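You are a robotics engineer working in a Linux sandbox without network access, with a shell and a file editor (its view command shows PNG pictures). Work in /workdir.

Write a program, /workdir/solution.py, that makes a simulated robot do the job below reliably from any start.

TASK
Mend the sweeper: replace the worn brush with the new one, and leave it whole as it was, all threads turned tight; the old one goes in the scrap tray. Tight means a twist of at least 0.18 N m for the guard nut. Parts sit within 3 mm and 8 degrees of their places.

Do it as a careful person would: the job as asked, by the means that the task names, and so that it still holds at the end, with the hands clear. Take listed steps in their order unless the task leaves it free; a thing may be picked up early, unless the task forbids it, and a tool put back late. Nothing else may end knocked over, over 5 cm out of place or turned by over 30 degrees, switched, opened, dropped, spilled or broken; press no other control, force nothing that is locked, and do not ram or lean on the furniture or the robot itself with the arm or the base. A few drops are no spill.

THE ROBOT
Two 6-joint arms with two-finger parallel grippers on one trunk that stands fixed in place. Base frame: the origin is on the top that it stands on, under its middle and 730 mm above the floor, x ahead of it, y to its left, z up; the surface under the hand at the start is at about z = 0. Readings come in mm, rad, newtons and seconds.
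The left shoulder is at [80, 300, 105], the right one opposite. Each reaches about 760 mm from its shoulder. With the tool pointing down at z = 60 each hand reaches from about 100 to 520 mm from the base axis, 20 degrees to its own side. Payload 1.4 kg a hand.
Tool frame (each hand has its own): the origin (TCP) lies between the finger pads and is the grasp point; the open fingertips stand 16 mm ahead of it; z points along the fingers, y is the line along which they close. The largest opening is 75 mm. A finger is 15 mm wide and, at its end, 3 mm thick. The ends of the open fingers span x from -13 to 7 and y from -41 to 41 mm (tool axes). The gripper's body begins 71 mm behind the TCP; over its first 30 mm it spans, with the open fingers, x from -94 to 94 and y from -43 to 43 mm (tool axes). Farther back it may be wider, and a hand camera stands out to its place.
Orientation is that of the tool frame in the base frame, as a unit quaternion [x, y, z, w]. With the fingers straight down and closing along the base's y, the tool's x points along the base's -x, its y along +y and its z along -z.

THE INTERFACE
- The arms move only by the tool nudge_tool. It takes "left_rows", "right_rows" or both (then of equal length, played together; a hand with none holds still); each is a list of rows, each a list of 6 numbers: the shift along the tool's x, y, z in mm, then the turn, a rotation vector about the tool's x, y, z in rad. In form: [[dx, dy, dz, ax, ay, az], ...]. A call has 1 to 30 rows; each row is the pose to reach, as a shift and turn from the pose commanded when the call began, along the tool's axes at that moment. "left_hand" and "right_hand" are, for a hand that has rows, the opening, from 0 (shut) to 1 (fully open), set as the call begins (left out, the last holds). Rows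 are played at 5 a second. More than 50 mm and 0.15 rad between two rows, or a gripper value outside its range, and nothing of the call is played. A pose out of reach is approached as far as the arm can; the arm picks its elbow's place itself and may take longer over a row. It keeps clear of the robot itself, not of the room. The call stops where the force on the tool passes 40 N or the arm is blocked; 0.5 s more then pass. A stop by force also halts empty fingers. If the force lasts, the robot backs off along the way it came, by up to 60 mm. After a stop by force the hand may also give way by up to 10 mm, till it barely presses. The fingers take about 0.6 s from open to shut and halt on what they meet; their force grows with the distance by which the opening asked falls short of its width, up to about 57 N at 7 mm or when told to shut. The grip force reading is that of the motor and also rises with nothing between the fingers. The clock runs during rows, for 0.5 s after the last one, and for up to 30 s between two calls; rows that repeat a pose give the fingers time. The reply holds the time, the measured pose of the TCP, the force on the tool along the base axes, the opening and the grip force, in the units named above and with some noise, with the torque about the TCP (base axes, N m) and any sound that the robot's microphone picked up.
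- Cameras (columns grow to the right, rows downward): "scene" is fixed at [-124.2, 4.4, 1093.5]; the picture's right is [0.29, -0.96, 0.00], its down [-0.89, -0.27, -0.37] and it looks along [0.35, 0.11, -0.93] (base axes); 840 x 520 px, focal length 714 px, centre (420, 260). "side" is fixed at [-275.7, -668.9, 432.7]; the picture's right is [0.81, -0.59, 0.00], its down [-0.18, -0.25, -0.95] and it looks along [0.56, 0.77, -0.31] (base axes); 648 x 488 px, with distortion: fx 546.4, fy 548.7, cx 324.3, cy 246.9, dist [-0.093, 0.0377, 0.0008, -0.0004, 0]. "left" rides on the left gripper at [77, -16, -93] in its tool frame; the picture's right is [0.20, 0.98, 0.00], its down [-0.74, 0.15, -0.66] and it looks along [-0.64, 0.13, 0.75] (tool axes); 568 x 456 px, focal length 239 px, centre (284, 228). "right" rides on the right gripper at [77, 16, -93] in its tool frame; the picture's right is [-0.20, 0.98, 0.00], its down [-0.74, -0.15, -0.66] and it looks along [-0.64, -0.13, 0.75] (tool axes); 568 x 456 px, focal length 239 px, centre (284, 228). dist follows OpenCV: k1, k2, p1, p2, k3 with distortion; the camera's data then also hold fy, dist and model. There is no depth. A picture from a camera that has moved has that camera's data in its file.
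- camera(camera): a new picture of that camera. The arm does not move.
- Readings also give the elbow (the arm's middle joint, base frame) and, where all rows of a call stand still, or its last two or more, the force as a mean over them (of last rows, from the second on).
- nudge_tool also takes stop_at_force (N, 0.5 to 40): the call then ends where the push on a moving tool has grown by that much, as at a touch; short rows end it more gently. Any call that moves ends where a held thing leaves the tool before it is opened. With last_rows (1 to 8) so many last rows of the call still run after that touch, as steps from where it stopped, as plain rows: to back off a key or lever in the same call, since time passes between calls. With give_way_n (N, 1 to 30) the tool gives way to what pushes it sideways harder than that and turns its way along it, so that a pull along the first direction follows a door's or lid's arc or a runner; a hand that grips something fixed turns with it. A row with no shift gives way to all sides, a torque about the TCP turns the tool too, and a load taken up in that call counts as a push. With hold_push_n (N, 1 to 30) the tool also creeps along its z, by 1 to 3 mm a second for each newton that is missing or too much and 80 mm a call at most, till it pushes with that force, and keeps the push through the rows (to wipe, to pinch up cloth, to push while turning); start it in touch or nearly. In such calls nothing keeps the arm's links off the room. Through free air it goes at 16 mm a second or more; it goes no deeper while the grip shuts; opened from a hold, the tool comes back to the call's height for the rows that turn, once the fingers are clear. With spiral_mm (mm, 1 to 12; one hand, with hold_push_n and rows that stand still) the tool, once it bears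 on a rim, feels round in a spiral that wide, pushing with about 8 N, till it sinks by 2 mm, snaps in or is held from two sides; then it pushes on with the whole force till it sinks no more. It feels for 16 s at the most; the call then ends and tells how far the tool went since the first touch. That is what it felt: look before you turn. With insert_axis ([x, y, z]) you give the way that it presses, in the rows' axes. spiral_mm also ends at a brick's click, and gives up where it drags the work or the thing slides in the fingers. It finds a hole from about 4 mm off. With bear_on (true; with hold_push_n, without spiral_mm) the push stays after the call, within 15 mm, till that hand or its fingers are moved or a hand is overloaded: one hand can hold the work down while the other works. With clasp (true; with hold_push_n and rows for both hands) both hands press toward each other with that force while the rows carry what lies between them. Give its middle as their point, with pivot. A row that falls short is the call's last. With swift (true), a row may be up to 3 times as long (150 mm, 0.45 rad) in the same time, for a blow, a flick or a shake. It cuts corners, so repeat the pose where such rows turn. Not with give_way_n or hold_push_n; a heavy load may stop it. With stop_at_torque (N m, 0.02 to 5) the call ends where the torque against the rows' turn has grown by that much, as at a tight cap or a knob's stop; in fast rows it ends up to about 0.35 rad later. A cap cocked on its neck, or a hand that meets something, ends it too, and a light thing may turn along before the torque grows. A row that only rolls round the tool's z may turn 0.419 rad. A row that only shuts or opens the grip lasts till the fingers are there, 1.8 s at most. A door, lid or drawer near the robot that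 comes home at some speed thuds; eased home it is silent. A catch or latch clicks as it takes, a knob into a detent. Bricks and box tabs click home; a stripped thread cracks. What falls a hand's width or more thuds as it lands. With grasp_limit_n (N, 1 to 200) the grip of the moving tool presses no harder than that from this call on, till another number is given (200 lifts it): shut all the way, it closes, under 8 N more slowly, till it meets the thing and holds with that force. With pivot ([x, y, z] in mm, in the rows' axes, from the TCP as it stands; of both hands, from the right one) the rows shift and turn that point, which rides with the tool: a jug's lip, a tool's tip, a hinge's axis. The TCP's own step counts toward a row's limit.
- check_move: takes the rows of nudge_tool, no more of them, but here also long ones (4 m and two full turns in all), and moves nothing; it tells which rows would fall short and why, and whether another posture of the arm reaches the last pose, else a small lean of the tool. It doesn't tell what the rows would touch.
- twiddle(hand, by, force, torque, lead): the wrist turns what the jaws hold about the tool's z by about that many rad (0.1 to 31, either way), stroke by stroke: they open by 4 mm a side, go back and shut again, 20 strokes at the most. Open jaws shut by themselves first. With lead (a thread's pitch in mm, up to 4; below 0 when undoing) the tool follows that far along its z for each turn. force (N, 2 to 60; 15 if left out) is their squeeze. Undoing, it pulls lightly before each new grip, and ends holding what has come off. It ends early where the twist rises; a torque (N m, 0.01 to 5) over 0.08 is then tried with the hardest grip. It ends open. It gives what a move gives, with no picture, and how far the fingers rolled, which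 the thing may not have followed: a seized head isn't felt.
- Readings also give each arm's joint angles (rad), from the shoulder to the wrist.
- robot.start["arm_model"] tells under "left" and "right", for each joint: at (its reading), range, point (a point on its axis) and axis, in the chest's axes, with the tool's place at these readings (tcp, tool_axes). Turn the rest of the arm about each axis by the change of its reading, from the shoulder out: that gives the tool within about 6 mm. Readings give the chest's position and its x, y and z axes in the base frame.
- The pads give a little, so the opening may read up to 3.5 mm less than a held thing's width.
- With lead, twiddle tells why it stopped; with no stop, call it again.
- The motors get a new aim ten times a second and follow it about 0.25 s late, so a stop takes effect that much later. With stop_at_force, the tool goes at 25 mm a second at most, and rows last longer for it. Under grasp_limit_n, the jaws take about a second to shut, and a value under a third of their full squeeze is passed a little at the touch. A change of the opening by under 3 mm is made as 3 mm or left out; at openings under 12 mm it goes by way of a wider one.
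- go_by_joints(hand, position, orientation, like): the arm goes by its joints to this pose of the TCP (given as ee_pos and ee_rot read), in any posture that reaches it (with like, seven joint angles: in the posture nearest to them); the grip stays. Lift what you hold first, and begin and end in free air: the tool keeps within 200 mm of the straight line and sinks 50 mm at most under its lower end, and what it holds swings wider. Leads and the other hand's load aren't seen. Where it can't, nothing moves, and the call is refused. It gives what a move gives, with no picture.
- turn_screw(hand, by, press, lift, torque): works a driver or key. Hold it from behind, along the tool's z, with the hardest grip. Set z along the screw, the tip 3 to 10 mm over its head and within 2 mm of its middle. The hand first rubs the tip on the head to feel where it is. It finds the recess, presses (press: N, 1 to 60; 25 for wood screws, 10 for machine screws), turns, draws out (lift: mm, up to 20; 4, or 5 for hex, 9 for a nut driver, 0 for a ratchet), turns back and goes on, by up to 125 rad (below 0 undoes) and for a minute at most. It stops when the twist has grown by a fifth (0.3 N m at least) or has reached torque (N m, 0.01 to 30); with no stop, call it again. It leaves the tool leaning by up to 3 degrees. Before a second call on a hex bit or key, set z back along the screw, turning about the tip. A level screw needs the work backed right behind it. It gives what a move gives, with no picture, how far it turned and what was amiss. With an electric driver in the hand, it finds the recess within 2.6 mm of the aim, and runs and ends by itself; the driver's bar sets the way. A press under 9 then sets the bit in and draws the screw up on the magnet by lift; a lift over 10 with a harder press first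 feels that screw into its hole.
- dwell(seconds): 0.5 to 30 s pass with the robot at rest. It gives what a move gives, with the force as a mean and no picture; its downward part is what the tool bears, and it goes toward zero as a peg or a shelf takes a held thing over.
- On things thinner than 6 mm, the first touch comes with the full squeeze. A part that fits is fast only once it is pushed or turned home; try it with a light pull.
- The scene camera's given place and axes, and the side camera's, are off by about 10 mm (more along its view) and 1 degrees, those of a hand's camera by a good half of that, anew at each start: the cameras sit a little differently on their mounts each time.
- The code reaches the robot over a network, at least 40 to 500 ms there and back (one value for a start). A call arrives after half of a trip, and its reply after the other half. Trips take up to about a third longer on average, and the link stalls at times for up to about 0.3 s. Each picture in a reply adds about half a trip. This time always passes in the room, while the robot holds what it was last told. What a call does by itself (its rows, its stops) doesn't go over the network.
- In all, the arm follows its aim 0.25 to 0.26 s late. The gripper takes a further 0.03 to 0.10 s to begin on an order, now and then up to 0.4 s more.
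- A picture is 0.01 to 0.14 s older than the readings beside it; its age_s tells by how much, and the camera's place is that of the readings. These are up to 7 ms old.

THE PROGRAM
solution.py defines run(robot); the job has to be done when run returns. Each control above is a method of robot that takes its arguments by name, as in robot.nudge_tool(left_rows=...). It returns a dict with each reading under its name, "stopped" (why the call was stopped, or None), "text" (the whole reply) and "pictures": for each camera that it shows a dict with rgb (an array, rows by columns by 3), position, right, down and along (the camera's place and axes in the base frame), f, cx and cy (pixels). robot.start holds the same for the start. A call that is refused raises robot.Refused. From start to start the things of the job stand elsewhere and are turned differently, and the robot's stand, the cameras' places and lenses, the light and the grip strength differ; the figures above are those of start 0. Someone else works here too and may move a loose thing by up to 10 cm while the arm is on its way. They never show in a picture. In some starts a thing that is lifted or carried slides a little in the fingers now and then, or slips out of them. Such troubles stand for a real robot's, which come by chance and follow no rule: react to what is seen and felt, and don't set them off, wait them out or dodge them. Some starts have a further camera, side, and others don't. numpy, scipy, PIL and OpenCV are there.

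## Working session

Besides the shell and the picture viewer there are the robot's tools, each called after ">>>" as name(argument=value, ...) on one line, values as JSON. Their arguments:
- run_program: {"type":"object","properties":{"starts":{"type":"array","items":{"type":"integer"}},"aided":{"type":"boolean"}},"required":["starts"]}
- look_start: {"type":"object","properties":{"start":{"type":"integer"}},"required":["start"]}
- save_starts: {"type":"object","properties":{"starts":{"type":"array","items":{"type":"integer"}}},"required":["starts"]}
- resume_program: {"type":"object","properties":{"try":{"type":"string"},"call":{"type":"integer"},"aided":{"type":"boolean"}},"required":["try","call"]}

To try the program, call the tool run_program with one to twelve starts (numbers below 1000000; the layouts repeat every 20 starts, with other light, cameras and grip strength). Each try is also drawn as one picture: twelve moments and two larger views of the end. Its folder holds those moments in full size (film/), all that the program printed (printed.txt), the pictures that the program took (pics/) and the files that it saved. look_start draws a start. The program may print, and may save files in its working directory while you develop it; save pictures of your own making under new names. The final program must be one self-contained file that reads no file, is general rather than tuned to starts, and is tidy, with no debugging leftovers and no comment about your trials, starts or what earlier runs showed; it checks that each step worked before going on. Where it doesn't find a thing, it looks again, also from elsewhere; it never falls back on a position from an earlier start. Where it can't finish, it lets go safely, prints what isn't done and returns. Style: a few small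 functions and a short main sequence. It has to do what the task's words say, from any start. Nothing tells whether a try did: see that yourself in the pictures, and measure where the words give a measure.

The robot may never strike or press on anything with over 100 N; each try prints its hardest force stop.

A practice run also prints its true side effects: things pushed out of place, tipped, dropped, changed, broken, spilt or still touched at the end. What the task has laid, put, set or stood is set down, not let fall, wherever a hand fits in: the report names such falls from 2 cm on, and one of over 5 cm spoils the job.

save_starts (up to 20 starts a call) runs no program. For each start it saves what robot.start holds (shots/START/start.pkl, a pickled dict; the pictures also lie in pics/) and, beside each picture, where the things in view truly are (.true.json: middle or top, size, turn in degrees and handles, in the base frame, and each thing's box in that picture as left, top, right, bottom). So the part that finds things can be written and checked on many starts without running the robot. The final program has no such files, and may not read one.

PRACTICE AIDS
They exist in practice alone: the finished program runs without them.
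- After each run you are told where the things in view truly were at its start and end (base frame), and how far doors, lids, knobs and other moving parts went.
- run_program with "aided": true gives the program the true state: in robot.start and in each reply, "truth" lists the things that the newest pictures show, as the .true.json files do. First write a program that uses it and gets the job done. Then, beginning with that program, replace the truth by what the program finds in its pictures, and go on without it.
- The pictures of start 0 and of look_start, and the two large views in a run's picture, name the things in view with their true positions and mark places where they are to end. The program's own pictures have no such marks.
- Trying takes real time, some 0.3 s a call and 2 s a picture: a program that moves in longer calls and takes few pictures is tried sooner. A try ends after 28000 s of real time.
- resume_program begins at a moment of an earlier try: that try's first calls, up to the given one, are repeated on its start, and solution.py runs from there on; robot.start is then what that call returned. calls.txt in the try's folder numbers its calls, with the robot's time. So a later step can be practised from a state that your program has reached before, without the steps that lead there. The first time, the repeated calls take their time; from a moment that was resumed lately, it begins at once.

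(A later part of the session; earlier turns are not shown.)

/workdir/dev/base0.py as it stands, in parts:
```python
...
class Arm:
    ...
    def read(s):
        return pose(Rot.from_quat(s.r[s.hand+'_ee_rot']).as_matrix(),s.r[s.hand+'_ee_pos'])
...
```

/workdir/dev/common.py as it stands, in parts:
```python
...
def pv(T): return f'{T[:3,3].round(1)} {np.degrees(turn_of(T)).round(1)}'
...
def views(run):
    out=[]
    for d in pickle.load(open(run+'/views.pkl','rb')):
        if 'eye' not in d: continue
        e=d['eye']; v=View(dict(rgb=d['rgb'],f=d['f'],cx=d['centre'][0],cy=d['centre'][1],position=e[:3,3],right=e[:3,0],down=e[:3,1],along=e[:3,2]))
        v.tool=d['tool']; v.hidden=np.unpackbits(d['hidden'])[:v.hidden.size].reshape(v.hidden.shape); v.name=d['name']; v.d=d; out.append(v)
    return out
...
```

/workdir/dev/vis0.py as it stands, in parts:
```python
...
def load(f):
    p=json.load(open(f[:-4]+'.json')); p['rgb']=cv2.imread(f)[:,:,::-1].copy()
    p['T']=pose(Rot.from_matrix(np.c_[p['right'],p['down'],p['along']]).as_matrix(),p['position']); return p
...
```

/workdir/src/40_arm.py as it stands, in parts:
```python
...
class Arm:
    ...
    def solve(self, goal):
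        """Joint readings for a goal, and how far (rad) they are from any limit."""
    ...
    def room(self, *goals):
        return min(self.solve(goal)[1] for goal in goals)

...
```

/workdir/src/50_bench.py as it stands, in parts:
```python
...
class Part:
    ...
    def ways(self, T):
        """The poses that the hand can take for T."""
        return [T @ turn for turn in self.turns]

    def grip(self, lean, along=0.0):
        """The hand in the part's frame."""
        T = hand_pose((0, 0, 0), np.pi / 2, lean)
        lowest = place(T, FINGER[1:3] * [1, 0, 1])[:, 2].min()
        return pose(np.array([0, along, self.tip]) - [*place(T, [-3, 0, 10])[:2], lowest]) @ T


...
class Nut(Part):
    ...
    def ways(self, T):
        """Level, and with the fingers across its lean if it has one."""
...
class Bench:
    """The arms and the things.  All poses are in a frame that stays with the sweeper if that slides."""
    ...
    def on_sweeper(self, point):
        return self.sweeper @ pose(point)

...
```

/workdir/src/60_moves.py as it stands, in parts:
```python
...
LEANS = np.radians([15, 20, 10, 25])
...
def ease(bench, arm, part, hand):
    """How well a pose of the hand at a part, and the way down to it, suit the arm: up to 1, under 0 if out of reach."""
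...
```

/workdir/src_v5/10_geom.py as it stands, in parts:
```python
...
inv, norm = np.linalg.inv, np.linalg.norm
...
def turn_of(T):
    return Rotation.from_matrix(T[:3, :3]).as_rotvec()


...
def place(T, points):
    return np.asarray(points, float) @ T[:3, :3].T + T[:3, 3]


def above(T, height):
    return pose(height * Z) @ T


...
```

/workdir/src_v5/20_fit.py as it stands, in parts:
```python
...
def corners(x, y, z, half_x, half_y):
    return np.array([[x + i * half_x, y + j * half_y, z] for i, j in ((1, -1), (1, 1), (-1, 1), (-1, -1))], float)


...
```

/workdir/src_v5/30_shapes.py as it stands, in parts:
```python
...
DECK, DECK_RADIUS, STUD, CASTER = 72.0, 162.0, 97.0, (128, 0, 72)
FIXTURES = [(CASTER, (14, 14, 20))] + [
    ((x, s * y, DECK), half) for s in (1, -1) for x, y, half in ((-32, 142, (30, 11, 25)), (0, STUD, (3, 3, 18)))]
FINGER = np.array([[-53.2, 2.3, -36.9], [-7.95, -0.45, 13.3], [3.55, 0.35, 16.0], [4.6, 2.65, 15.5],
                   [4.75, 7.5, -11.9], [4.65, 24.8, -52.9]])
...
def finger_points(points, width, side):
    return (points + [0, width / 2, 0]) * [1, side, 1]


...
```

```bash
cd /workdir; cat src/30_shapes.py src/50_bench.py; cat dev/common.py
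```

```text
# ---------------------------------------------------------------- shapes
# The sweeper's frame lies on the table under its middle, y along the brush and the label at -x.
# A part has its frame in its centre, with y along its length.

DECK, DECK_RADIUS, STUD, CASTER = 72.0, 162.0, 97.0, (128, 0, 72)
FIXTURES = [(CASTER, (14, 14, 20))] + [
    ((x, s * y, DECK), half) for s in (1, -1) for x, y, half in ((-32, 142, (30, 11, 25)), (0, STUD, (3, 3, 18)))]
FINGER = np.array([[-53.2, 2.3, -36.9], [-7.95, -0.45, 13.3], [3.55, 0.35, 16.0], [4.6, 2.65, 15.5],
                   [4.75, 7.5, -11.9], [4.65, 24.8, -52.9]])
FINGER_ROOT = np.array([[5, 30, -62], [5, 32, -80], [-60, 32, -80], [-60, 0, -80], [5, 0, -80]])
DECK_MARKS = np.vstack(
    [loop(corners(-100, 0, DECK, 25.2, 45.3), GREY), loop(corners(76.1, 0, DECK, 28.4, 55.6), GREY, -1, 5)]
    + [loop(corners(131.1, s * 42, DECK, 9.6, 9.5), WARM) for s in (1, -1)]
    + [loop(corners(x, s * y, DECK, 4, 8), GREY, -1) for x, y in ((76.2, 128.2), (122.2, 85.1)) for s in (1, -1)]
    + [ring([-100.2, s * 110.3, DECK + 1], 3.9, GREY, 1, 8) for s in (1, -1)])
LABEL = grid(20, 40, 5) + [-100, 0, DECK]
WELL = loop(corners(0, 0, DECK, 29.7, 71.2), GREY, -1)
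DECK_RIM = ring([0, 0, DECK - 0.3], DECK_RADIUS + 0.1, GREY, -1, 160)


def deck(eye):
    far_side = ((eye[:2] - DECK_RIM[:, :2]) * DECK_RIM[:, :2]).sum(1) < -10 * DECK_RADIUS
    return np.vstack([DECK_MARKS, DECK_RIM[far_side]])


def slab(eye, half, channel):
    top = corners(0, 0, half[2], *half[:2])
    sides = [(a, b, 2 * half[2] * Z * ((eye - a) @ np.cross(b - a, Z) > 0)) for a, b in zip(top, np.roll(top, -1, 0))]
    return np.vstack([stroke(a - drop, b - drop, channel) for a, b, drop in sides])


def guard_outline(eye):
    return np.vstack([slab(eye, (29, 110, 4.5), WARM), loop(corners(0, 0, 4.5, 17.8, 71.2), WARM, -1)])


def tray_outline(eye):
    return slab(eye, (55, 115, 15), RED)


def nut_outline(eye):
    return np.vstack([cylinder(eye, 12.6, -5.6, 5.7, GREY, -1, lid=True), ring(6 * Z, 3, GREY, -1, 16)])


def brush_outline(channel, sign=1):
    def outline(eye):
        lying = pose(turn=-np.pi / 2 * X)
        eye = place(inv(lying), eye)
        rows, end, toward = [cylinder(eye, 16, -69, 69, channel, sign)], np.sign(eye[2]), unit(eye[:2])
        if abs(eye[2]) > 76:
            rim, pin = ring(68.3 * end * Z, 14.9, channel, sign * end, 48), ring(68.3 * end * Z, 4.8, channel, -sign * end, 20)
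            behind = rim[:, :2] @ toward
            rows += [rim[(behind < 0) & (behind > -13.5)], pin[pin[:, :2] @ toward > 0]]
        return moved(lying, np.vstack(rows))
    return outline


def finger_points(points, width, side):
    return (points + [0, width / 2, 0]) * [1, side, 1]


def fingers(width):
    rows = []
    for side in (-1, 1):
        p = finger_points(FINGER, width, side)
        rows += [stroke(a, b, GREY, side, gap=2.0, trim=1.0) for a, b in zip(p, p[1:])]
    return np.vstack(rows)


def box(half):
    return np.vstack([corners(0, 0, z, *half[:2]) for z in (-half[2], half[2])])


def hand_hulls(width):
    hulls = [box((42, 70, 15)) + [-18, 0, -86]]
    for side in (-1, 1):
        p = finger_points(np.vstack([FINGER, FINGER_ROOT]), width, side)
        hulls += [p[:5], p[[0, 1, *range(4, len(p))]]]
    return hulls


# ---------------------------------------------------------------- the things, and where they are

SLIDES = [(y, tilt) for y in (-12, -6, 0, 6, 12) for tilt in (-0.12, 0, 0.12)]
FLIP, UPRIGHT = pose(turn=np.pi * Z), np.cos(np.radians(8))


def orange(r, g, b):
    return (r > 1.4 * g) & (g > 1.35 * b)


def red(r, g, b):
    return (r > 1.6 * g) & (g < 1.35 * b)


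def green(r, g, b):
    return (g > 1.2 * r) & (g > 1.12 * b)


def brown(r, g, b):
    return (r > 1.1 * b) & (r < 1.4 * g) & (r > g) & (g > 0.17) & (g < 0.65)


def black(r, g, b):
    return 150 * g < 0.8 * cv2.medianBlur(np.uint8(np.minimum(150 * g, 255)), 41)


class Part:
    """A thing to be handled.  `home` is its place in the sweeper's frame and `berth` where it waits there;
    `turns` leave it looking the same, and `tilts` are ways in which it may lie askew.  It is gripped at one of
    `alongs` from its middle, with the fingertips at the height `tip`; the fingers then read `width`, and they
    come and go at `opening`.  `decoys` are places where it was sought in vain, `snags` where the fingers caught."""

    home, berth, turns, tilts, alongs = None, None, [pose()], [], [0]

    def __init__(self, name):
        self.name, self.pose, self.origin, self.sure = name, None, None, False
        self.fast, self.leans, self.decoys, self.snags = False, False, [], []
        self.is_round, self.rolls = self.half[0] == self.half[1], self.half[0] == self.half[2]

    def lost(self, why):
        self.sure = False
        return Trouble(f"the {self.name} {why}")

    def askew(self):
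        return self.is_round and self.pose[2, 2] < UPRIGHT

    def hull(self):
        return place(self.pose, box(self.half))

    def ways(self, T):
        """The poses that the hand can take for T."""
        return [T @ turn for turn in self.turns]

    def grip(self, lean, along=0.0):
        """The hand in the part's frame."""
        T = hand_pose((0, 0, 0), np.pi / 2, lean)
        lowest = place(T, FINGER[1:3] * [1, 0, 1])[:, 2].min()
        return pose(np.array([0, along, self.tip]) - [*place(T, [-3, 0, 10])[:2], lowest]) @ T


class Tray(Part):
    half, tint, outline = (55, 115, 15), staticmethod(red), staticmethod(tray_outline)


class Guard(Part):
    half, tint, outline = (29, 110, 4.5), staticmethod(orange), staticmethod(guard_outline)
    home, berth, tilts, alongs = (0, 0, DECK + 4.5), (-66, 0, DECK + 4.5), [0.3 * Y, -0.3 * Y], [0, 80, -80]
    tip, width, opening = -3, 56.5, 75


class Nut(Part):
    """`height` is how far up its stud it has been turned."""

    half, tint, outline = (13, 13, 6), staticmethod(black), staticmethod(nut_outline)
    tilts = [0.5 * pose(turn=angle * Z)[:3, 0] for angle in np.radians(np.arange(0, 360, 60))]
    tip, width, opening = -3.5, 24.4, 44

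    def __init__(self, arm):
        super().__init__(f"{arm.name} nut")
        self.home, self.berth = (0, arm.side * STUD, DECK + 15), (-127, arm.side * 60, DECK + 6)
        self.height, self.fast = 0.0, True

    def ways(self, T):
        """Level, and with the fingers across its lean if it has one."""
        if T[2, 2] > UPRIGHT:
            yaws = yaw_of(T) + np.radians(np.arange(0, 360, 15))
        else:
            yaws = np.arctan2(T[0, 2], -T[1, 2]) + np.radians([0, 15, -15, 180, 195, 165])
        return [pose(T[:3, 3], yaw * Z) for yaw in yaws]


class Brush(Part):
    half, home, tilts, alongs = (17, 70, 17), (0, 0, DECK - 5.3), [0.25 * X, -0.25 * X], [0, -20, 50, -50]
    tip, width, opening = -6, 32.2, 44

    def __init__(self, name, tint, channel, flips):
        super().__init__(name)
        self.tint, self.outline = tint, brush_outline(channel)
        self.turns = [flip @ pose(turn=roll * Y) for flip in flips for roll in np.radians([0, 8, -8, 16, -16, 26, -26])]


class Bench:
    """The arms and the things.  All poses are in a frame that stays with the sweeper if that slides."""

    def __init__(self, robot):
        self.robot = robot
        self.arms = self.left, self.right = Arm(robot, "left"), Arm(robot, "right")
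        self.guard, self.tray, self.nuts = Guard("guard"), Tray("scrap tray"), {arm: Nut(arm) for arm in self.arms}
        self.worn = Brush("worn brush", brown, ANY, [pose(), FLIP])
        self.new = Brush("new brush", green, GREEN, [pose()])
        self.parts = [self.guard, *self.nuts.values(), self.worn, self.new]
        self.sweeper, self.sure, self.busy = None, False, self.left

    def on_sweeper(self, point):
        return self.sweeper @ pose(point)

    def over_deck(self, T):
        return apart(T, self.sweeper) < DECK_RADIUS

    def holder(self, part):
        return next((arm for arm in self.arms if arm.load is part), None)

    def closed(self):
        guard = self.guard
        return guard.pose is None or guard.sure and not self.holder(guard) and apart(guard.pose, self.sweeper) < 4

    def outline(self, eye):
        if not self.closed():
            return np.vstack([deck(eye), WELL])
        T = pose(self.guard.home) if self.guard.pose is None else inv(self.sweeper) @ self.guard.pose
        return np.vstack([deck(eye), moved(T, guard_outline(place(inv(T), eye)))])

    def spot_sweeper(self, view):
        """Searches a picture for the sweeper, and tells whether it is there; what lies on it goes along."""
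        guesses = [] if self.sweeper is None else [self.sweeper]
        if self.closed():
            guards = spot(view, orange, self.guard.half, np.array([360, 0, DECK + 9]), 300)
            guesses += [above(guess, -DECK - 9) for guess in guards]
        fits = [search(view, self.outline, guess, [40, 40, 15, 0.05, 0.05, 0.1], 80 if guess is self.sweeper else 24)
                for guess in guesses]
        fit = max(fits, key=lambda f: f.count, default=None)
        dbg('spot_sweeper', fit and (fit.count, round(fit.share, 2), pv(fit.pose)))  #D
        if not fit or fit.share < 0.45 or fit.count < 100:
            return False
        new = pose(place(fit.pose, DECK * Z) * [1, 1, 0], yaw_of(fit.pose) * Z)
        for part in self.parts:
            if part.pose is not None and self.over_deck(part.pose):
                part.pose = new @ inv(self.sweeper) @ part.pose
        self.sweeper = new
        return True

    def look(self, arm):
        """A picture from the hand, which also tells where the hand truly is and how its load sits."""
        view = arm.situate(View(arm.shot()))
        if arm.load:
            arm.load.pose = view.tool @ arm.held
        in_the_way = [part for part in self.parts if part.sure and not (part is self.guard and self.closed())]
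        view.hidden |= view.cover([part.hull() for part in in_the_way])
        fit = Fit(view, self.outline, self.sweeper, [6, 6, 6, 0.03, 0.03, 0.03], (9, 6, 4, 2.5, 2))
        must_show = len(fit.outline) > 100 and self.over_deck(view.tool)
        if must_show and fit.share < 0.75:
            fit = max(fit, search(view, self.outline, self.sweeper, [15, 15, 15, 0.08, 0.08, 0.08]), key=lambda f: f.count)
        _m = self.sweeper @ inv(fit.pose) @ view.tool; _p = view.tool  #D
        keep(view, arm.name, S=self.sweeper, parts={p.name: p.pose for p in self.parts + [self.tray]}, held=arm.held if arm.load else None, load=arm.load and arm.load.name, closed=self.closed(), width=arm.width)  #D
        dbg('look', len(_LOG) - 1, arm.name[0], fit.count, round(fit.share, 2), 'surprise', (_m[:3, 3] - _p[:3, 3]).round(1), np.degrees(turn_of(_m @ inv(_p))).round(1), 'at', place(inv(self.sweeper), view.tool[:3, 3]).round(1))  #D
        if fit.count > 70 and fit.share > 0.55:
            arm.learn(fit)
            colours, seen = view.sample(place(fit.pose, LABEL))
            if self.closed() and seen.mean() > 0.7:
                arm.white = np.median(colours[seen] / colours[seen][:, 1:2], 0)
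        elif must_show:
            self.sure = False
            raise Trouble("the sweeper wasn't where it had been")
        arm.situate(view)
        _LOG[-1].update(eye=view.eye.copy(), tool=view.tool, hidden=np.packbits(view.hidden))  #D
        if arm.load:
            self.check_load(arm, view)
        return view

    def check_load(self, arm, view):
        part, guess = arm.load, view.tool @ arm.held
        still = Fit(view, part.outline, guess, [0.3, 0.3, 0.2, 0.004, 1e-4, 0.004], (3, 2))
        starts = [guess] + [guess @ pose(y * Y, tilt * X) for y, tilt in SLIDES if still.share < 0.65 and not part.is_round]
        slid = max((Fit(view, part.outline, T, [1, 5, 3, 0.06, 1e-4, 0.02], (10, 7, 5, 3, 2)) for T in starts), key=lambda f: f.count)
        dbg('  load', part.name, still.count, round(still.share, 2), (still.x * still.slack)[:3].round(1), '|', slid.count, pv(inv(guess) @ slid.pose), 'at', pv(inv(self.sweeper) @ upright(guess)))  #D
        if slid.share > 0.55 and slid.count > (1.25 if part.is_round else 1.08) * still.count:
            arm.held = inv(view.tool) @ slid.pose
            dbg('  SLID')  #D
        part.pose = view.tool @ arm.held
        view.hidden |= view.cover([part.hull()])

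    def at_rest(self, part, T):
        """The pose made level and set on what bears the part, if it is nearly so."""
        if part is self.tray:
            return above(upright(T), part.half[2] - T[2, 3])
        levels = np.array([part.home[2], DECK + part.half[2], DECK + 9 + part.half[2]]) - T[2, 3]
        if self.over_deck(T) and abs(T[2, int(part.rolls):2]).max() < 0.07 and abs(levels).min() < 3:
            return above(upright(T), min(levels, key=abs))
        return T

    def refit(self, view, part, guess):
        """The best fit of the part near a guess; on the deck it is first tried at the guess's height and tilt."""
        guess, spin = self.at_rest(part, guess), 1e-4 if part.is_round else 0.08
        firm, loose = [8, 8, 0.5, 0.003, 1e-4, spin], [8, 8, 6, 0.08, 1e-4 if part.rolls else 0.08, spin]
        if part is self.tray:
            loose = [8, 8, 1.5, 0.01, 0.01, spin]
        fit = Fit(view, part.outline, guess, firm if self.over_deck(guess) else loose, (9, 6, 4, 2.5, 2))
        for tilt in [0 * X, *part.tilts]:
            if fit.share < (0.85 if part.is_round else 0.72) and (fit.share > 0.35 or not tilt.any()):
                other = search(view, part.outline, upright(guess) @ pose(turn=tilt), loose, 24)
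                fit = other if other.score > 1.1 * fit.score else fit
        dbg('  refit', part.name, self.convinces(fit, part), fit.count, round(fit.share, 2), pv(inv(guess) @ fit.pose), 'at', pv(inv(self.sweeper) @ fit.pose))  #D
        return fit

    def convinces(self, fit, part):
        """Whether a fit is good enough; it has to be better where the part was sought in vain before."""
        share = fit.share - 0.1 * sum(apart(fit.pose, decoy) < 25 for decoy in part.decoys)
        if part.is_round:
            look_alikes = [nut.pose for nut in self.nuts.values() if nut is not part] + [self.on_sweeper(CASTER)]
            sight, *others = [T[:3, 3] - fit.view.eye[:3, 3] for T in (fit.pose, *look_alikes)]
            close = self.over_deck(fit.pose) and fit.pose[2, 3] > DECK - 2 and norm(sight) < 300
            needed = 0.6 if close else 0.78 if fit.pose[2, 2] > np.cos(0.3) else 1
            return share > needed and fit.count > 25 and norm(np.cross(others, unit(sight)), axis=1).min() > 17
        tinted, seen = fit.view.tinted(part.tint, place(fit.pose, grid(6, 60, 6)))
        return fit.count > 40 and (share > 0.45 and tinted.sum() > 0.3 * seen.sum() if part.rolls else share > 0.6)

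    def locate(self, view, part):
        """Updates the part's pose from a picture; tells whether it was found."""
        fits = [] if part.pose is None else [self.refit(view, part, part.pose)]
        if not (part.sure and fits[0].share > 0.6 and self.convinces(fits[0], part)):
            guesses = spot(view, part.tint, part.half, view.tool[:3, 3] * [1, 1, 0] + part.half[2] * Z, 270)
            guesses = [guess for guess in guesses if not self.over_deck(guess)]
            if part.home:
                guesses += [self.on_sweeper(part.home)]
                guesses += spot(view, part.tint, part.half, self.sweeper[:3, 3] + (DECK + part.half[2]) * Z, DECK_RADIUS)
            fits += [self.refit(view, part, guess) for guess in guesses]
        fits = [fit for fit in fits if self.convinces(fit, part)]
        part.sure = bool(fits)
        if fits:
            part.pose = max(fits, key=lambda f: f.score).pose
        dbg('  locate', part.name, part.sure and pv(inv(self.sweeper) @ part.pose))  #D
        return part.sure


import sys,glob,pickle,json; sys.path.insert(0,'/workdir/dev')
def dbg(*a,**k): pass
keep=dbg; _LOG=[{}]; _N=[0]
for _f in sorted(glob.glob('/workdir/src/[0-8]*.py')): exec(compile(open(_f).read(),_f,'exec'))
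def logs(run):
    out=[]
    for r in pickle.load(open(run+'/log.pkl','rb')):
        for c,p in r['pictures'].items():
            p=dict(p); h=r['hand']; p['hand']=h; p['cam']=c; p['name']=r['name']; p['read']=r['read']; p['cmd']=r['cmd']; p['truth']=r.get('truth'); p['run']=run
            p['w']=r['read'][h+'_width']; p['tool']=pose(r['read'][h+'_ee_pos'],Rotation.from_quat(r['read'][h+'_ee_rot']).as_rotvec())
            out.append(p)
    return out
def loadpic(f):
    p=json.load(open(f[:-4]+'.json')); p['rgb']=cv2.imread(f)[:,:,::-1].copy(); return p
def mont(ims,cols):
    h=max(i.shape[0] for i in ims);w=max(i.shape[1] for i in ims); rows=-(-len(ims)//cols)
    M=np.zeros((rows*h,cols*w,3),np.uint8)
    for k,i in enumerate(ims): M[k//cols*h:k//cols*h+i.shape[0],k%cols*w:k%cols*w+i.shape[1]]=i
    return M
def gam(im,g=0.6): return (255*(im/255.)**g).astype(np.uint8)
def up(im,s): return cv2.resize(im,None,fx=s,fy=s,interpolation=cv2.INTER_CUBIC if s>1 else cv2.INTER_AREA)
def save(f,im): cv2.imwrite(f,np.ascontiguousarray(im[:,:,::-1]))
def draw(fits,s=1,text=''):
    if not isinstance(fits,list): fits=[fits]
    v=fits[0].view; im=gam(v.rgb,0.7); im[v.hidden>0]//=2; im=up(im,s)
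    for f in fits:
        for p,h in zip(f.view.project(place(f.pose,f.outline[:,:3])),f.hits):
            cv2.circle(im,tuple((p*s*4-2).astype(int)),3,(0,255,0) if h else (255,0,255),-1,cv2.LINE_AA,2)
    cv2.putText(im,text+' '.join(f'{f.count} {f.share:.2f}' for f in fits),(3,14),0,0.5,(255,255,0),1)
    return im
def ortho(v,z,x0,x1,y0,y1,s,T=np.eye(4)):
    A,B=np.meshgrid(np.arange(x1,x0,-1/s),np.arange(y1,y0,-1/s),indexing='ij')
    uv=v.project(place(T,np.stack([A,B,A*0+z],-1))).astype(np.float32)
    return cv2.remap(v.rgb,uv[...,0]-0.5,uv[...,1]-0.5,cv2.INTER_CUBIC)
def pv(T): return f'{T[:3,3].round(1)} {np.degrees(turn_of(T)).round(1)}'
np.set_printoptions(suppress=True,linewidth=200)
def views(run):
    out=[]
    for d in pickle.load(open(run+'/views.pkl','rb')):
        if 'eye' not in d: continue
        e=d['eye']; v=View(dict(rgb=d['rgb'],f=d['f'],cx=d['centre'][0],cy=d['centre'][1],position=e[:3,3],right=e[:3,0],down=e[:3,1],along=e[:3,2]))
        v.tool=d['tool']; v.hidden=np.unpackbits(d['hidden'])[:v.hidden.size].reshape(v.hidden.shape); v.name=d['name']; v.d=d; out.append(v)
    return out
def allviews(run):
    D=pickle.load(open(run+'/views.pkl','rb')); it=iter(views(run)); return [next(it) if 'eye' in d else d for d in D]
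OUT=dict(guard=guard_outline,**{'left nut':nut_outline,'right nut':nut_outline,'scrap tray':tray_outline,'worn brush':brush_outline(ANY),'new brush':brush_outline(GREEN)})
def overlay(v,s=1,g=.7):
    im=up(gam(v.rgb,g),s); d=v.d
    def dots(T,shape,col):
        o=moved(T,shape(place(inv(T),v.eye[:3,3]))); ok=place(inv(v.eye),o[:,:3])[:,2]>20
        for p in v.project(o[ok,:3]):
            if abs(p).max()<3000: cv2.circle(im,tuple((p*s*4-2).astype(int)),3,col,-1,cv2.LINE_AA,2)
    dots(d['S'],deck if d['closed'] else lambda e:np.vstack([deck(e),WELL]),(0,255,255))
    for n,T in d['parts'].items():
        if n==d['load']: dots(v.tool@d['held'],OUT[n],(255,0,255))
        elif T is not None and n in OUT: dots(T,OUT[n],(255,255,0))
    return im
def show(run,idx,cols=3,s=1,crop=None,out='pics/a.png',ov=True):
    V=allviews(run); ims=[]
    for i in idx:
        im=overlay(V[i],s) if ov else up(gam(V[i].rgb,.7),s)
        if crop: im=im[int(crop[1]*s):int(crop[3]*s),int(crop[0]*s):int(crop[2]*s)].copy()
        cv2.putText(im,str(i),(3,16),0,0.6,(255,255,0),2); ims.append(im)
    save(out,mont(ims,cols))
import re,ast
def truths(run):
    """look index -> latest truth per name (from the TRUE lines)"""
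    cur={}; out={}
    for l in open(run+'/dbg.txt'):
        if l.startswith('  TRUE'):
            for n,c,y,t in ast.literal_eval(l[7:]): cur[n]=(np.array(c),y,t)
        m=re.match(r'look (\d+) ',l)
        if m: out[int(m.group(1))]=dict(cur)
    return out
```

```bash
cd /workdir; cat src/70_nuts.py; python dev/t_grip.py; ls runs | tail -40; cat dev/mk.sh dev/final.sh
```

```text
# ---------------------------------------------------------------- the nuts

PITCH, THREAD, TIGHT = 1.0, 6.0, 0.27


class Wrench:
    """An arm that turns its nut in strokes, between the angles `first` and `last` about the stud."""

    def __init__(self, bench, arm):
        self.arm, self.nut = arm, bench.nuts[arm]
        self.stud = bench.on_sweeper(self.nut.home)
        make_way_for(bench, arm)
        self.plan()
        travel(bench, arm, self.hand((self.first + self.last) / 2, 32), self.nut.opening)
        bench.look(arm)
        self.plan()
        for angle in (self.last, (self.first + self.last) / 2, self.first):
            arm.go(self.hand(angle, 22))
            bench.look(arm)
        arm.go(self.hand(self.first, 16), wiggle=1)
        arm.go(self.hand(self.first), pace=3, shake=0.4, wiggle=0.4)
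        dbg('  descent', (arm.true_pose() - self.hand(self.first))[:3, 3].round(1))  #D

    def hand(self, angle, lift=0.0):
        return self.stud @ pose((np.clip(self.nut.height, 0, THREAD) + lift) * Z, angle * Z) @ self.grip

    def plan(self):
        """Takes the first grip that leaves room for long strokes, or else the best."""
        way = self.stud[:3, 3] - self.arm.pivots[0]
        middle, options = np.arctan2(way[1], way[0]) - np.pi / 2 - yaw_of(self.stud), []
        for lean in LEANS:
            self.grip, ends = self.nut.grip(lean), [middle, middle]
            for i, step in enumerate((-0.13, 0.13)):
                while abs(ends[i] - middle) < 1.25 and self.arm.room(*[self.hand(ends[i] + step, h) for h in (-3, 22)]) > 0.06:
                    ends[i] += step
            options.append((self.grip, *ends))
        self.grip, self.first, self.last = max(options, key=lambda option: min(option[2] - option[1], 2.1))
        self.lead = (self.last - self.first) / (2 * np.pi) * PITCH
        dbg('strokes', np.degrees([np.arccos(-self.grip[2, 2]), self.first - middle, self.last - middle]).round())  #D
        if self.last - self.first < 0.6:
            raise Trouble(f"the {self.arm.name} arm has no room to turn its nut")

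    def turn(self, start, end, squeeze, lift, step=0.28):
        """Grips the nut with that squeeze (mm) and turns it."""
        shares = [0, 0, 0, *np.linspace(0, 1, int(abs(end - start) / step) + 2), 1]
        self.arm.follow([self.hand(start + share * (end - start), share * lift) for share in shares],
                        self.nut.width - squeeze, swift=step > 0.15)
        self.check_grip()
        self.nut.height += np.sign(end - start) * self.lead
        self.nut.pose = above(self.stud, np.clip(self.nut.height, 0, THREAD))
        dbg('  turn', squeeze, round(self.nut.height, 1), (self.arm.true_pose() - self.hand(end))[:3, 3].round(1))  #D

    def swing_back(self, start, end):
        """Opens the hand and turns it, with the fingertips lifted off the guard."""
        way = [self.hand(angle, 4) for angle in np.linspace(start, end, int(abs(end - start) / 0.28) + 2)]
        goals = [self.hand(start)] * 3 + way + [self.hand(end)] * 2
        if self.arm.follow(goals, self.nut.width + 12, swift=True, stop_at_torque=0.4):
            raise Trouble(f"the fingers caught beside the {self.nut.name}")
        self.arm.note_sag()
        if (self.arm.true_pose() - self.hand(end))[2, 3] > 2:
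            self.arm.follow([self.hand(end, -1)] * 2)
        dbg('  swing', round(self.nut.height, 1), (self.arm.true_pose() - self.hand(end))[:3, 3].round(1))  #D

    def check_grip(self):
        if abs(self.arm.width - self.nut.width) > 2.5:
            raise self.nut.lost("wasn't between the fingers")

    def draws_off(self):
        """Pulls lightly, and lifts the nut off if it follows."""
        arm, before = self.arm, self.arm.reading[2, 3]
        arm.follow([self.hand(self.last, lift) for lift in (3.5, 7, 7, 7)])
        dbg('pull', round(self.nut.height, 1), round(arm.reading[2, 3] - before, 1), arm.force)  #D
        if arm.reading[2, 3] - before > 2:
            arm.load, arm.held, self.nut.fast = self.nut, inv(self.grip), False
            if arm.go(self.hand(self.last, 12), pace=3, stop_at_force=7):
                arm.load, self.nut.fast = None, True
        return not self.nut.fast

    def twists_tight(self):
        """A clockwise stroke in small steps, which ends where the twist has risen to TIGHT."""
        self.arm.grip(self.nut.width - 7)
        self.check_grip()
        twists = [0.0, 0.0]
        for angle in np.arange(self.last - 0.12, self.first, -0.12):
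            self.arm.follow([self.hand(angle, -1.5)] * 3)
            twists.append(self.arm.twist)
            if np.mean(twists[-3:]) > TIGHT:
                dbg('TIGHT', round(self.nut.height, 2), np.round(twists[2:], 2))  #D
                return True
        dbg('twist', round(self.nut.height, 2), np.round(twists[2:], 2))  #D
        self.nut.height -= self.lead
        return False


def on_stud(bench, nut):
    find(bench, nut)
    return nut.fast and apart(nut.pose, bench.on_sweeper(nut.home)) < 9


def unscrew(bench, arm):
    """Turns the nut off its stud and ends holding it."""
    wrench = Wrench(bench, arm)
    nut, first, last = wrench.nut, wrench.first, wrench.last
    for stroke in range(int(2 * THREAD / wrench.lead)):
        wrench.turn(first, last, 7, wrench.lead, 0.28 if stroke else 0.14)
        if nut.height > THREAD - 1.5 and wrench.draws_off():
            return
        wrench.swing_back(last, first)
    raise Trouble(f"the {nut.name} didn't come off")


def screw_down(bench, arm):
    """Runs the nut down its stud, the last turns slowly, and tightens it."""
    wrench = Wrench(bench, arm)
    nut, first, last = wrench.nut, wrench.first, wrench.last
    while nut.height > -THREAD:
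        wrench.swing_back(first, last)
        if nut.height > THREAD - 0.7:
            wrench.turn(last, first, 4.5, -5, 0.14)
        elif nut.height > 0.3 + wrench.lead:
            wrench.turn(last, first, 4.5, -1.5)
        elif wrench.twists_tight():
            arm.load, arm.held = nut, inv(wrench.grip)
            let_go(arm)
            return confirm(bench, bench.look(arm), nut, wrench.stud, 2)
    nut.height, nut.fast = THREAD, False
    raise nut.lost("didn't get tight")


017_start106
   left 0 [(0.08, 0.96, 25.0), (0.08, 0.96, 20.0), (0.07, 0.96, 15.0), (0.07, 0.85, 25.0)]
   left -20 [(0.26, 0.96, 20.0), (0.23, 0.85, 20.0), (0.09, 0.96, 25.0), (0.08, 0.96, 15.0)]
   left 50 [(0.03, 0.97, 25.0), (0.03, 0.85, 25.0), (0.02, 0.97, 20.0), (0.01, 0.94, 20.0)]
   right 0 [(0.97, -0.32, 25.0), (0.97, -0.32, 20.0), (0.97, -0.91, 15.0), (0.87, -0.91, 10.0)]
   right -20 [(0.97, -0.16, 15.0), (0.96, -0.15, 25.0), (0.96, -0.15, 20.0), (0.95, -0.91, 10.0)]
   right 50 [(0.97, -0.7, 15.0), (0.97, -0.91, 25.0), (0.97, -0.91, 20.0), (0.87, -0.59, 10.0)]
  best 0.38663059356890483 right [-0.  -5.5 10.4] [-119.3  119.3   15.7]
     [398. 391.] -0.91 1.01 left
     [ 224. -344.] 0.93 0.37 right
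     [ 230. -300.] 0.92 0.37 right
     [ 220. -242.] 0.95 0.38 right
     [ 180. -180.] 0.95 0.38 right
     [ 118. -140.] 0.95 0.51 left
     [ 398. -391.] 0.95 0.38 right
016_start86
   left 0 [(0.08, 0.96, 25.0), (0.08, 0.96, 20.0), (0.07, 0.96, 15.0), (0.07, 0.85, 25.0)]
   left -20 [(0.79, 0.96, 15.0), (0.69, 0.85, 15.0), (0.27, 0.96, 20.0), (0.24, 0.85, 20.0)]
   left 50 [(0.03, 0.97, 25.0), (0.03, 0.85, 25.0), (0.02, 0.97, 20.0), (0.02, 0.94, 20.0)]
   right 0 [(0.97, -0.33, 25.0), (0.97, -0.34, 20.0), (0.97, -0.91, 15.0), (0.89, -0.91, 10.0)]
   right -20 [(0.97, -0.17, 15.0), (0.97, -0.91, 10.0), (0.96, -0.16, 25.0), (0.96, -0.17, 20.0)]
   right 50 [(0.97, -0.7, 15.0), (0.97, -0.91, 25.0), (0.97, -0.91, 20.0), (0.87, -0.59, 10.0)]
  best 0.7529516163786036 left [ 0.  25.5 10.4] [119.3 119.3 -15.7]
015_start86
   left 0 [(0.08, 0.96, 25.0), (0.08, 0.96, 20.0), (0.07, 0.96, 15.0), (0.07, 0.85, 25.0)]
   left -20 [(0.79, 0.96, 15.0), (0.69, 0.85, 15.0), (0.25, 0.96, 20.0), (0.22, 0.85, 20.0)]
   left 50 [(0.03, 0.97, 25.0), (0.03, 0.85, 25.0), (0.02, 0.97, 20.0), (0.02, 0.94, 20.0)]
   right 0 [(0.97, -0.33, 25.0), (0.97, -0.34, 20.0), (0.97, -0.91, 15.0), (0.87, -0.91, 10.0)]
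   right -20 [(0.97, -0.18, 15.0), (0.96, -0.16, 25.0), (0.96, -0.17, 20.0), (0.95, -0.91, 10.0)]
   right 50 [(0.97, -0.7, 15.0), (0.97, -0.91, 25.0), (0.97, -0.91, 20.0), (0.87, -0.59, 10.0)]
  best 0.7530059081870056 left [ 0.  25.5 10.4] [119.3 119.3 -15.7]
015_start66
   left 0 [(0.08, 0.96, 25.0), (0.08, 0.96, 20.0), (0.07, 0.96, 15.0), (0.07, 0.85, 25.0)]
   left -20 [(0.32, 0.96, 20.0), (0.28, 0.85, 20.0), (0.09, 0.96, 25.0), (0.08, 0.96, 15.0)]
   left 50 [(0.03, 0.97, 25.0), (0.03, 0.85, 25.0), (0.02, 0.97, 20.0), (0.02, 0.94, 20.0)]
   right 0 [(0.97, -0.33, 25.0), (0.97, -0.34, 20.0), (0.97, -0.91, 15.0), (0.89, -0.91, 10.0)]
   right -20 [(0.97, -0.17, 15.0), (0.97, -0.91, 10.0), (0.96, -0.16, 25.0), (0.96, -0.17, 20.0)]
   right 50 [(0.97, -0.7, 15.0), (0.97, -0.91, 25.0), (0.97, -0.91, 20.0), (0.87, -0.59, 10.0)]
  best 0.386651450759111 right [-0.  -5.5 10.4] [-119.3  119.3   15.7]
014_start86
   left 0 [(0.08, 0.96, 25.0), (0.08, 0.96, 20.0), (0.07, 0.96, 15.0), (0.07, 0.85, 25.0)]
   left -20 [(0.79, 0.96, 15.0), (0.69, 0.85, 15.0), (0.2, 0.96, 20.0), (0.18, 0.85, 20.0)]
   left 50 [(0.03, 0.97, 25.0), (0.03, 0.85, 25.0), (0.02, 0.97, 20.0), (0.01, 0.94, 20.0)]
   right 0 [(0.97, -0.33, 25.0), (0.97, -0.34, 20.0), (0.97, -0.91, 15.0), (0.89, -0.91, 10.0)]
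   right -20 [(0.97, -0.18, 15.0), (0.97, -0.91, 10.0), (0.96, -0.16, 25.0), (0.96, -0.17, 20.0)]
   right 50 [(0.97, -0.7, 15.0), (0.97, -0.91, 25.0), (0.97, -0.91, 20.0), (0.87, -0.59, 10.0)]
  best 0.7530979666521164 left [ 0.  25.5 10.4] [119.3 119.3 -15.7]
013_start66
   left 0 [(0.08, 0.96, 25.0), (0.08, 0.96, 20.0), (0.07, 0.96, 15.0), (0.07, 0.85, 25.0)]
   left -20 [(0.32, 0.96, 20.0), (0.28, 0.85, 20.0), (0.09, 0.96, 25.0), (0.08, 0.96, 15.0)]
   left 50 [(0.03, 0.97, 25.0), (0.03, 0.85, 25.0), (0.02, 0.97, 20.0), (0.02, 0.94, 20.0)]
   right 0 [(0.97, -0.32, 25.0), (0.97, -0.33, 20.0), (0.97, -0.91, 15.0), (0.9, -0.91, 10.0)]
   right -20 [(0.97, -0.17, 15.0), (0.97, -0.91, 10.0), (0.96, -0.15, 25.0), (0.96, -0.16, 20.0)]
   right 50 [(0.97, -0.7, 15.0), (0.97, -0.91, 25.0), (0.97, -0.91, 20.0), (0.87, -0.59, 10.0)]
  best 0.3866330686733013 right [-0.  -5.5 10.4] [-119.3  119.3   15.7]
012_start46
   left 0 [(0.08, 0.96, 25.0), (0.08, 0.96, 20.0), (0.07, 0.96, 15.0), (0.07, 0.85, 25.0)]
   left -20 [(0.3, 0.96, 20.0), (0.26, 0.85, 20.0), (0.09, 0.96, 25.0), (0.08, 0.96, 15.0)]
   left 50 [(0.03, 0.97, 25.0), (0.03, 0.85, 25.0), (0.02, 0.97, 20.0), (0.02, 0.94, 20.0)]
   right 0 [(0.97, -0.33, 25.0), (0.97, -0.33, 20.0), (0.97, -0.91, 15.0), (0.89, -0.91, 10.0)]
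   right -20 [(0.97, -0.17, 15.0), (0.97, -0.91, 10.0), (0.96, -0.16, 25.0), (0.96, -0.16, 20.0)]
   right 50 [(0.97, -0.7, 15.0), (0.97, -0.91, 25.0), (0.97, -0.91, 20.0), (0.87, -0.59, 10.0)]
  best 0.38662702203076327 right [-0.  -5.5 10.4] [-119.3  119.3   15.7]
014_start93
014_start95
014_start97
014_start99
015_start66
015_start70
015_start76
015_start80
015_start81
015_start83
015_start86
015_start92
015_start93
015_start95
015_start97
015_start99
016_start62
016_start64
016_start67
016_start68
016_start70
016_start71
016_start74
016_start83
016_start86
016_start92
016_start95
016_start99
017_start100
017_start101
017_start102
017_start103
017_start104
017_start105
017_start106
017_start107
017_start108
017_start109
017_start110
017_start111
#!/bin/bash
cd /workdir; cat src/[0-8]*.py "$@" dev/hook.py > solution.py; python3 -m pyflakes solution.py 2>/dev/null | grep -v redefinition; python3 -c "import ast;ast.parse(open('solution.py').read())"
#!/bin/bash
cd /workdir; cat src/[0-8]*.py | grep -v '#D$' > solution.py; python3 dev/undef.py; python3 -c "import ast;ast.parse(open('solution.py').read())"; wc solution.py
```

```bash
cd /workdir; cat > dev/t_grip2.py <<'EOF'
exec(open('dev/common.py').read())
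import types
st=pickle.load(open('shots/6/start.pkl','rb'))
def why(bench, part, hand):
    points = place(hand, np.vstack([finger_points(FINGER, part.opening, side) for side in (1, -1)]))
    body = place(hand, corners(20, 0, -71, 72, 40))
    radius, body_radius = (norm((p - bench.sweeper[:3, 3])[:, :2], axis=1) for p in (points, body))
    things = [(other.name,other.pose, other.half) for other in bench.parts if other.sure and other is not part]
    things += [(str(point),bench.on_sweeper(point), half) for point, half in FIXTURES]
    out=[]
    if any((body_radius < DECK_RADIUS + 25) & (body[:, 2] < 100)): out.append(('body',body[:,2].min().round(1)))
    if any((radius > 100) & (radius < DECK_RADIUS + 7) & (points[:, 2] < DECK - 4)): out.append('rim')
    for n,T,half in things:
        m=(abs(place(inv(T), points)) < np.add(half, [3, 3, 0])).all(1)
        if m.any(): out.append((n,np.nonzero(m)[0],place(inv(bench.sweeper),points[m]).round(1)))
    return out
for run in ('017_start106','016_start86'):
    D=pickle.load(open(f'runs/{run}/views.pkl','rb'))
    s=[d for d in D if d['name']=='state take off the guard'][0]
    b=Bench(types.SimpleNamespace(start=st)); b.sweeper=s['S']; b.sure=True
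    for p in b.parts: p.pose=s['parts'][p.name]; p.sure=s['sure'][p.name]
    for a,d in zip(b.arms,s['arms']): a.error=d['error']
    part=b.worn; arm=b.left
    print(run, pv(inv(b.sweeper)@b.guard.pose))
    for along in (0,-12,-20,-28,-36):
        for lean in LEANS:
            g=part.grip(lean,along)
            o=[]
            for way in part.ways(part.pose):
                h=way@g; j,room=arm.solve(h); room=min(room,arm.room(above(h,50)))
                o.append((round(ease(b,arm,part,h),2),round(room,2),np.degrees(turn_of(inv(b.sweeper)@way)).round(),why(b,part,h)))
            o=[x for x in o if x[1]>0.03]
            print(along,round(np.degrees(lean)),sorted(o,key=lambda x:-x[0])[:2])
EOF
python dev/t_grip2.py | cut -c1-330
```

```text
017_start106 [-63.9   2.1  76.4] [ 0.1 -0.  -0.1]
0 15 [(np.float64(0.07), np.float64(0.3), array([-40.,   0., 175.]), [('body', np.float64(98.7)), ('guard', array([10]), array([[-35.6,  13.2,  72.3]]))])]
0 20 [(np.float64(0.08), np.float64(0.21), array([-25.,   0., 178.]), [('body', np.float64(99.4)), ('guard', array([10]), array([[-33.8,  14.8,  77.6]]))]), (np.float64(0.07), np.float64(0.39), array([-40.,   0., 175.]), [('body', np.float64(90.1))])]
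0 10 [(np.float64(0.06), np.float64(0.16), array([-40.,   0., 175.]), [('guard', array([10]), array([[-35.8,  11.4,  72.9]]))])]
0 25 [(np.float64(0.08), np.float64(0.33), array([-25.,   0., 178.]), [('body', np.float64(89.8)), ('guard', array([10]), array([[-33.5,  16.3,  76.6]]))]), (np.float64(0.07), np.float64(0.47), array([-40.,   0., 175.]), [('body', np.float64(81.0))])]
-12 15 [(np.float64(0.07), np.float64(0.35), array([-40.,   0., 175.]), [('body', np.float64(98.7)), ('guard', array([10]), array([[-35.6,  25.2,  72.3]]))]), (np.float64(0.05), np.float64(0.11), array([-25.,   0., 178.]), [('guard', array([10]), array([[-34. ,  25.2,  78.4]]))])]
-12 20 [(np.float64(0.08), np.float64(0.27), array([-25.,   0., 178.]), [('body', np.float64(99.4)), ('guard', array([10]), array([[-33.8,  26.8,  77.6]]))]), (np.float64(0.07), np.float64(0.43), array([-40.,   0., 175.]), [('body', np.float64(90.1))])]
-12 10 [(np.float64(0.07), np.float64(0.24), array([-40.,   0., 175.]), [('guard', array([10]), array([[-35.8,  23.4,  72.9]]))])]
-12 25 [(np.float64(0.09), np.float64(0.22), array([-13.,   0., 180.]), [('body', np.float64(96.3))]), (np.float64(0.08), np.float64(0.37), array([-25.,   0., 178.]), [('body', np.float64(89.8)), ('guard', array([10]), array([[-33.5,  28.3,  76.6]]))])]
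-20 15 [(np.float64(0.08), np.float64(0.19), array([-25.,   0., 178.]), [('guard', array([10]), array([[-34. ,  33.2,  78.4]]))]), (np.float64(0.07), np.float64(0.38), array([-40.,   0., 175.]), [('body', np.float64(98.7)), ('guard', array([10]), array([[-35.6,  33.2,  72.3]]))])]
-20 20 [(np.float64(0.26), np.float64(0.07), array([-13.,   0., 180.]), []), (np.float64(0.08), np.float64(0.31), array([-25.,   0., 178.]), [('body', np.float64(99.4)), ('guard', array([10]), array([[-33.8,  34.8,  77.6]]))])]
-20 10 [(np.float64(0.07), np.float64(0.29), array([-40.,   0., 175.]), [('guard', array([10]), array([[-35.8,  31.4,  72.9]]))])]
-20 25 [(np.float64(0.09), np.float64(0.26), array([-13.,   0., 180.]), [('body', np.float64(96.3))]), (np.float64(0.08), np.float64(0.4), array([-25.,   0., 178.]), [('body', np.float64(89.8)), ('guard', array([10]), array([[-33.5,  36.3,  76.6]]))])]
-28 15 [(np.float64(0.08), np.float64(0.24), array([-25.,   0., 178.]), [('guard', array([10]), array([[-34. ,  41.2,  78.4]]))]), (np.float64(0.07), np.float64(0.41), array([-40.,   0., 175.]), [('body', np.float64(98.7)), ('guard', array([10]), array([[-35.6,  41.2,  72.3]]))])]
-28 20 [(np.float64(0.73), np.float64(0.15), array([-13.,   0., 180.]), []), (np.float64(0.08), np.float64(0.34), array([-25.,   0., 178.]), [('body', np.float64(99.4)), ('guard', array([10]), array([[-33.8,  42.8,  77.6]]))])]
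-28 10 [(np.float64(0.07), np.float64(0.32), array([-40.,   0., 175.]), [('guard', array([10]), array([[-35.8,  39.4,  72.9]]))])]
-28 25 [(np.float64(0.09), np.float64(0.29), array([-13.,   0., 180.]), [('body', np.float64(96.3))]), (np.float64(0.08), np.float64(0.42), array([-25.,   0., 178.]), [('body', np.float64(89.8)), ('guard', array([10]), array([[-33.5,  44.3,  76.6]]))])]
-36 15 [(np.float64(0.08), np.float64(0.28), array([-25.,   0., 178.]), [('guard', array([10]), array([[-34. ,  49.2,  78.4]]))]), (np.float64(0.07), np.float64(0.44), array([-40.,   0., 175.]), [('body', np.float64(98.7)), ('guard', array([10]), array([[-35.6,  49.2,  72.3]]))])]
-36 20 [(np.float64(0.88), np.float64(0.19), array([-13.,   0., 180.]), []), (np.float64(0.08), np.float64(0.37), array([-25.,   0., 178.]), [('body', np.float64(99.4)), ('guard', array([10]), array([[-33.8,  50.8,  77.6]]))])]
-36 10 [(np.float64(0.07), np.float64(0.36), array([-40.,   0., 175.]), [('guard', array([10]), array([[-35.8,  47.4,  72.9]]))]), (np.float64(0.03), np.float64(0.09), array([-25.,   0., 178.]), [('guard', array([10]), array([[-34.2,  47.4,  79. ]]))])]
-36 25 [(np.float64(0.24), np.float64(0.06), array([  0.,   0., 180.]), []), (np.float64(0.09), np.float64(0.32), array([-13.,   0., 180.]), [('body', np.float64(96.3))])]
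016_start86 [-66.9   1.1  76.4] [ 0.1 -0.   0.1]
0 15 [(np.float64(0.07), np.float64(0.3), array([-40.,   0., 175.]), [('body', np.float64(98.7)), ('guard', array([10]), array([[-35.6,  13.2,  72.3]]))])]
0 20 [(np.float64(0.08), np.float64(0.21), array([-25.,   0., 178.]), [('body', np.float64(99.4))]), (np.float64(0.07), np.float64(0.39), array([-40.,   0., 175.]), [('body', np.float64(90.1))])]
0 10 [(np.float64(0.06), np.float64(0.16), array([-40.,   0., 175.]), [('guard', array([10]), array([[-35.8,  11.4,  72.9]]))])]
0 25 [(np.float64(0.08), np.float64(0.33), array([-25.,   0., 178.]), [('body', np.float64(89.8))]), (np.float64(0.07), np.float64(0.13), array([-13.,   0., 180.]), [('body', np.float64(96.3))])]
-12 15 [(np.float64(0.5), np.float64(0.12), array([-25.,   0., 178.]), []), (np.float64(0.07), np.float64(0.35), array([-40.,   0., 175.]), [('body', np.float64(98.7)), ('guard', array([10]), array([[-35.6,  25.2,  72.3]]))])]
-12 20 [(np.float64(0.08), np.float64(0.27), array([-25.,   0., 178.]), [('body', np.float64(99.4))]), (np.float64(0.07), np.float64(0.44), array([-40.,   0., 175.]), [('body', np.float64(90.1))])]
-12 10 [(np.float64(0.07), np.float64(0.25), array([-40.,   0., 175.]), [('guard', array([10]), array([[-35.8,  23.4,  72.9]]))])]
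-12 25 [(np.float64(0.09), np.float64(0.22), array([-13.,   0., 180.]), [('body', np.float64(96.3))]), (np.float64(0.08), np.float64(0.37), array([-25.,   0., 178.]), [('body', np.float64(89.8))])]
-20 15 [(np.float64(0.79), np.float64(0.19), array([-25.,   0., 178.]), []), (np.float64(0.07), np.float64(0.38), array([-40.,   0., 175.]), [('body', np.float64(98.7)), ('guard', array([10]), array([[-35.6,  33.2,  72.3]]))])]
-20 20 [(np.float64(0.27), np.float64(0.07), array([-13.,   0., 180.]), []), (np.float64(0.08), np.float64(0.31), array([-25.,   0., 178.]), [('body', np.float64(99.4))])]
-20 10 [(np.float64(0.07), np.float64(0.29), array([-40.,   0., 175.]), [('guard', array([10]), array([[-35.8,  31.4,  72.9]]))])]
-20 25 [(np.float64(0.09), np.float64(0.26), array([-13.,   0., 180.]), [('body', np.float64(96.3))]), (np.float64(0.08), np.float64(0.4), array([-25.,   0., 178.]), [('body', np.float64(89.8))])]
-28 15 [(np.float64(0.79), np.float64(0.24), array([-25.,   0., 178.]), []), (np.float64(0.07), np.float64(0.41), array([-40.,   0., 175.]), [('body', np.float64(98.7)), ('guard', array([10]), array([[-35.6,  41.2,  72.3]]))])]
-28 20 [(np.float64(0.73), np.float64(0.15), array([-13.,   0., 180.]), []), (np.float64(0.08), np.float64(0.34), array([-25.,   0., 178.]), [('body', np.float64(99.4))])]
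-28 10 [(np.float64(0.07), np.float64(0.33), array([-40.,   0., 175.]), [('guard', array([10]), array([[-35.8,  39.4,  72.9]]))])]
-28 25 [(np.float64(0.09), np.float64(0.29), array([-13.,   0., 180.]), [('body', np.float64(96.3))]), (np.float64(0.08), np.float64(0.42), array([-25.,   0., 178.]), [('body', np.float64(89.8))])]
-36 15 [(np.float64(0.79), np.float64(0.28), array([-25.,   0., 178.]), []), (np.float64(0.07), np.float64(0.44), array([-40.,   0., 175.]), [('body', np.float64(98.7)), ('guard', array([10]), array([[-35.6,  49.2,  72.3]]))])]
-36 20 [(np.float64(0.88), np.float64(0.19), array([-13.,   0., 180.]), []), (np.float64(0.08), np.float64(0.37), array([-25.,   0., 178.]), [('body', np.float64(99.4))])]
-36 10 [(np.float64(0.35), np.float64(0.09), array([-25.,   0., 178.]), []), (np.float64(0.07), np.float64(0.36), array([-40.,   0., 175.]), [('guard', array([10]), array([[-35.8,  47.4,  72.9]]))])]
-36 25 [(np.float64(0.22), np.float64(0.06), array([  0.,   0., 180.]), []), (np.float64(0.09), np.float64(0.32), array([-13.,   0., 180.]), [('body', np.float64(96.3))])]
```

```bash
cd /workdir; grep -n "TROUBLE" runs/017_start106/dbg.txt | cut -c1-250 | head -30; grep -n -i "meet" runs/017_start106/calls.txt | head -5 | cut -c1-400; tail -5 runs/017_start106/calls.txt | cut -c1-400
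```

```text
363:TROUBLE 174 the right arm came to the end of its reach
373:TROUBLE 179 the right arm came to the end of its reach
383:TROUBLE 184 the right arm came to the end of its reach
385:TROUBLE 185 the right arm came to the end of its reach
395:TROUBLE 190 the right arm came to the end of its reach
405:TROUBLE 195 the right arm came to the end of its reach
407:TROUBLE 196 the right arm came to the end of its reach
417:TROUBLE 201 the right arm came to the end of its reach
427:TROUBLE 206 the right arm came to the end of its reach
429:TROUBLE 207 the right arm came to the end of its reach
439:TROUBLE 212 the right arm came to the end of its reach
449:TROUBLE 217 the right arm came to the end of its reach
451:TROUBLE 218 the right arm came to the end of its reach
453:TROUBLE 219 the right arm came to the end of its reach
455:TROUBLE 220 the right arm came to the end of its reach
457:TROUBLE 221 the right arm came to the end of its reach
459:TROUBLE 222 the right arm came to the end of its reach
461:TROUBLE 223 the right arm came to the end of its reach
463:TROUBLE 224 the right arm came to the end of its reach
465:TROUBLE 225 the right arm came to the end of its reach
467:TROUBLE 226 the right arm came to the end of its reach
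469:TROUBLE 227 the right arm came to the end of its reach
471:TROUBLE 228 the right arm came to the end of its reach
473:TROUBLE 229 the right arm came to the end of its reach
225 570.2 s nudge_tool
226 571.6 s nudge_tool
227 573.1 s nudge_tool
228 574.5 s nudge_tool
229 575.9 s nudge_tool
```

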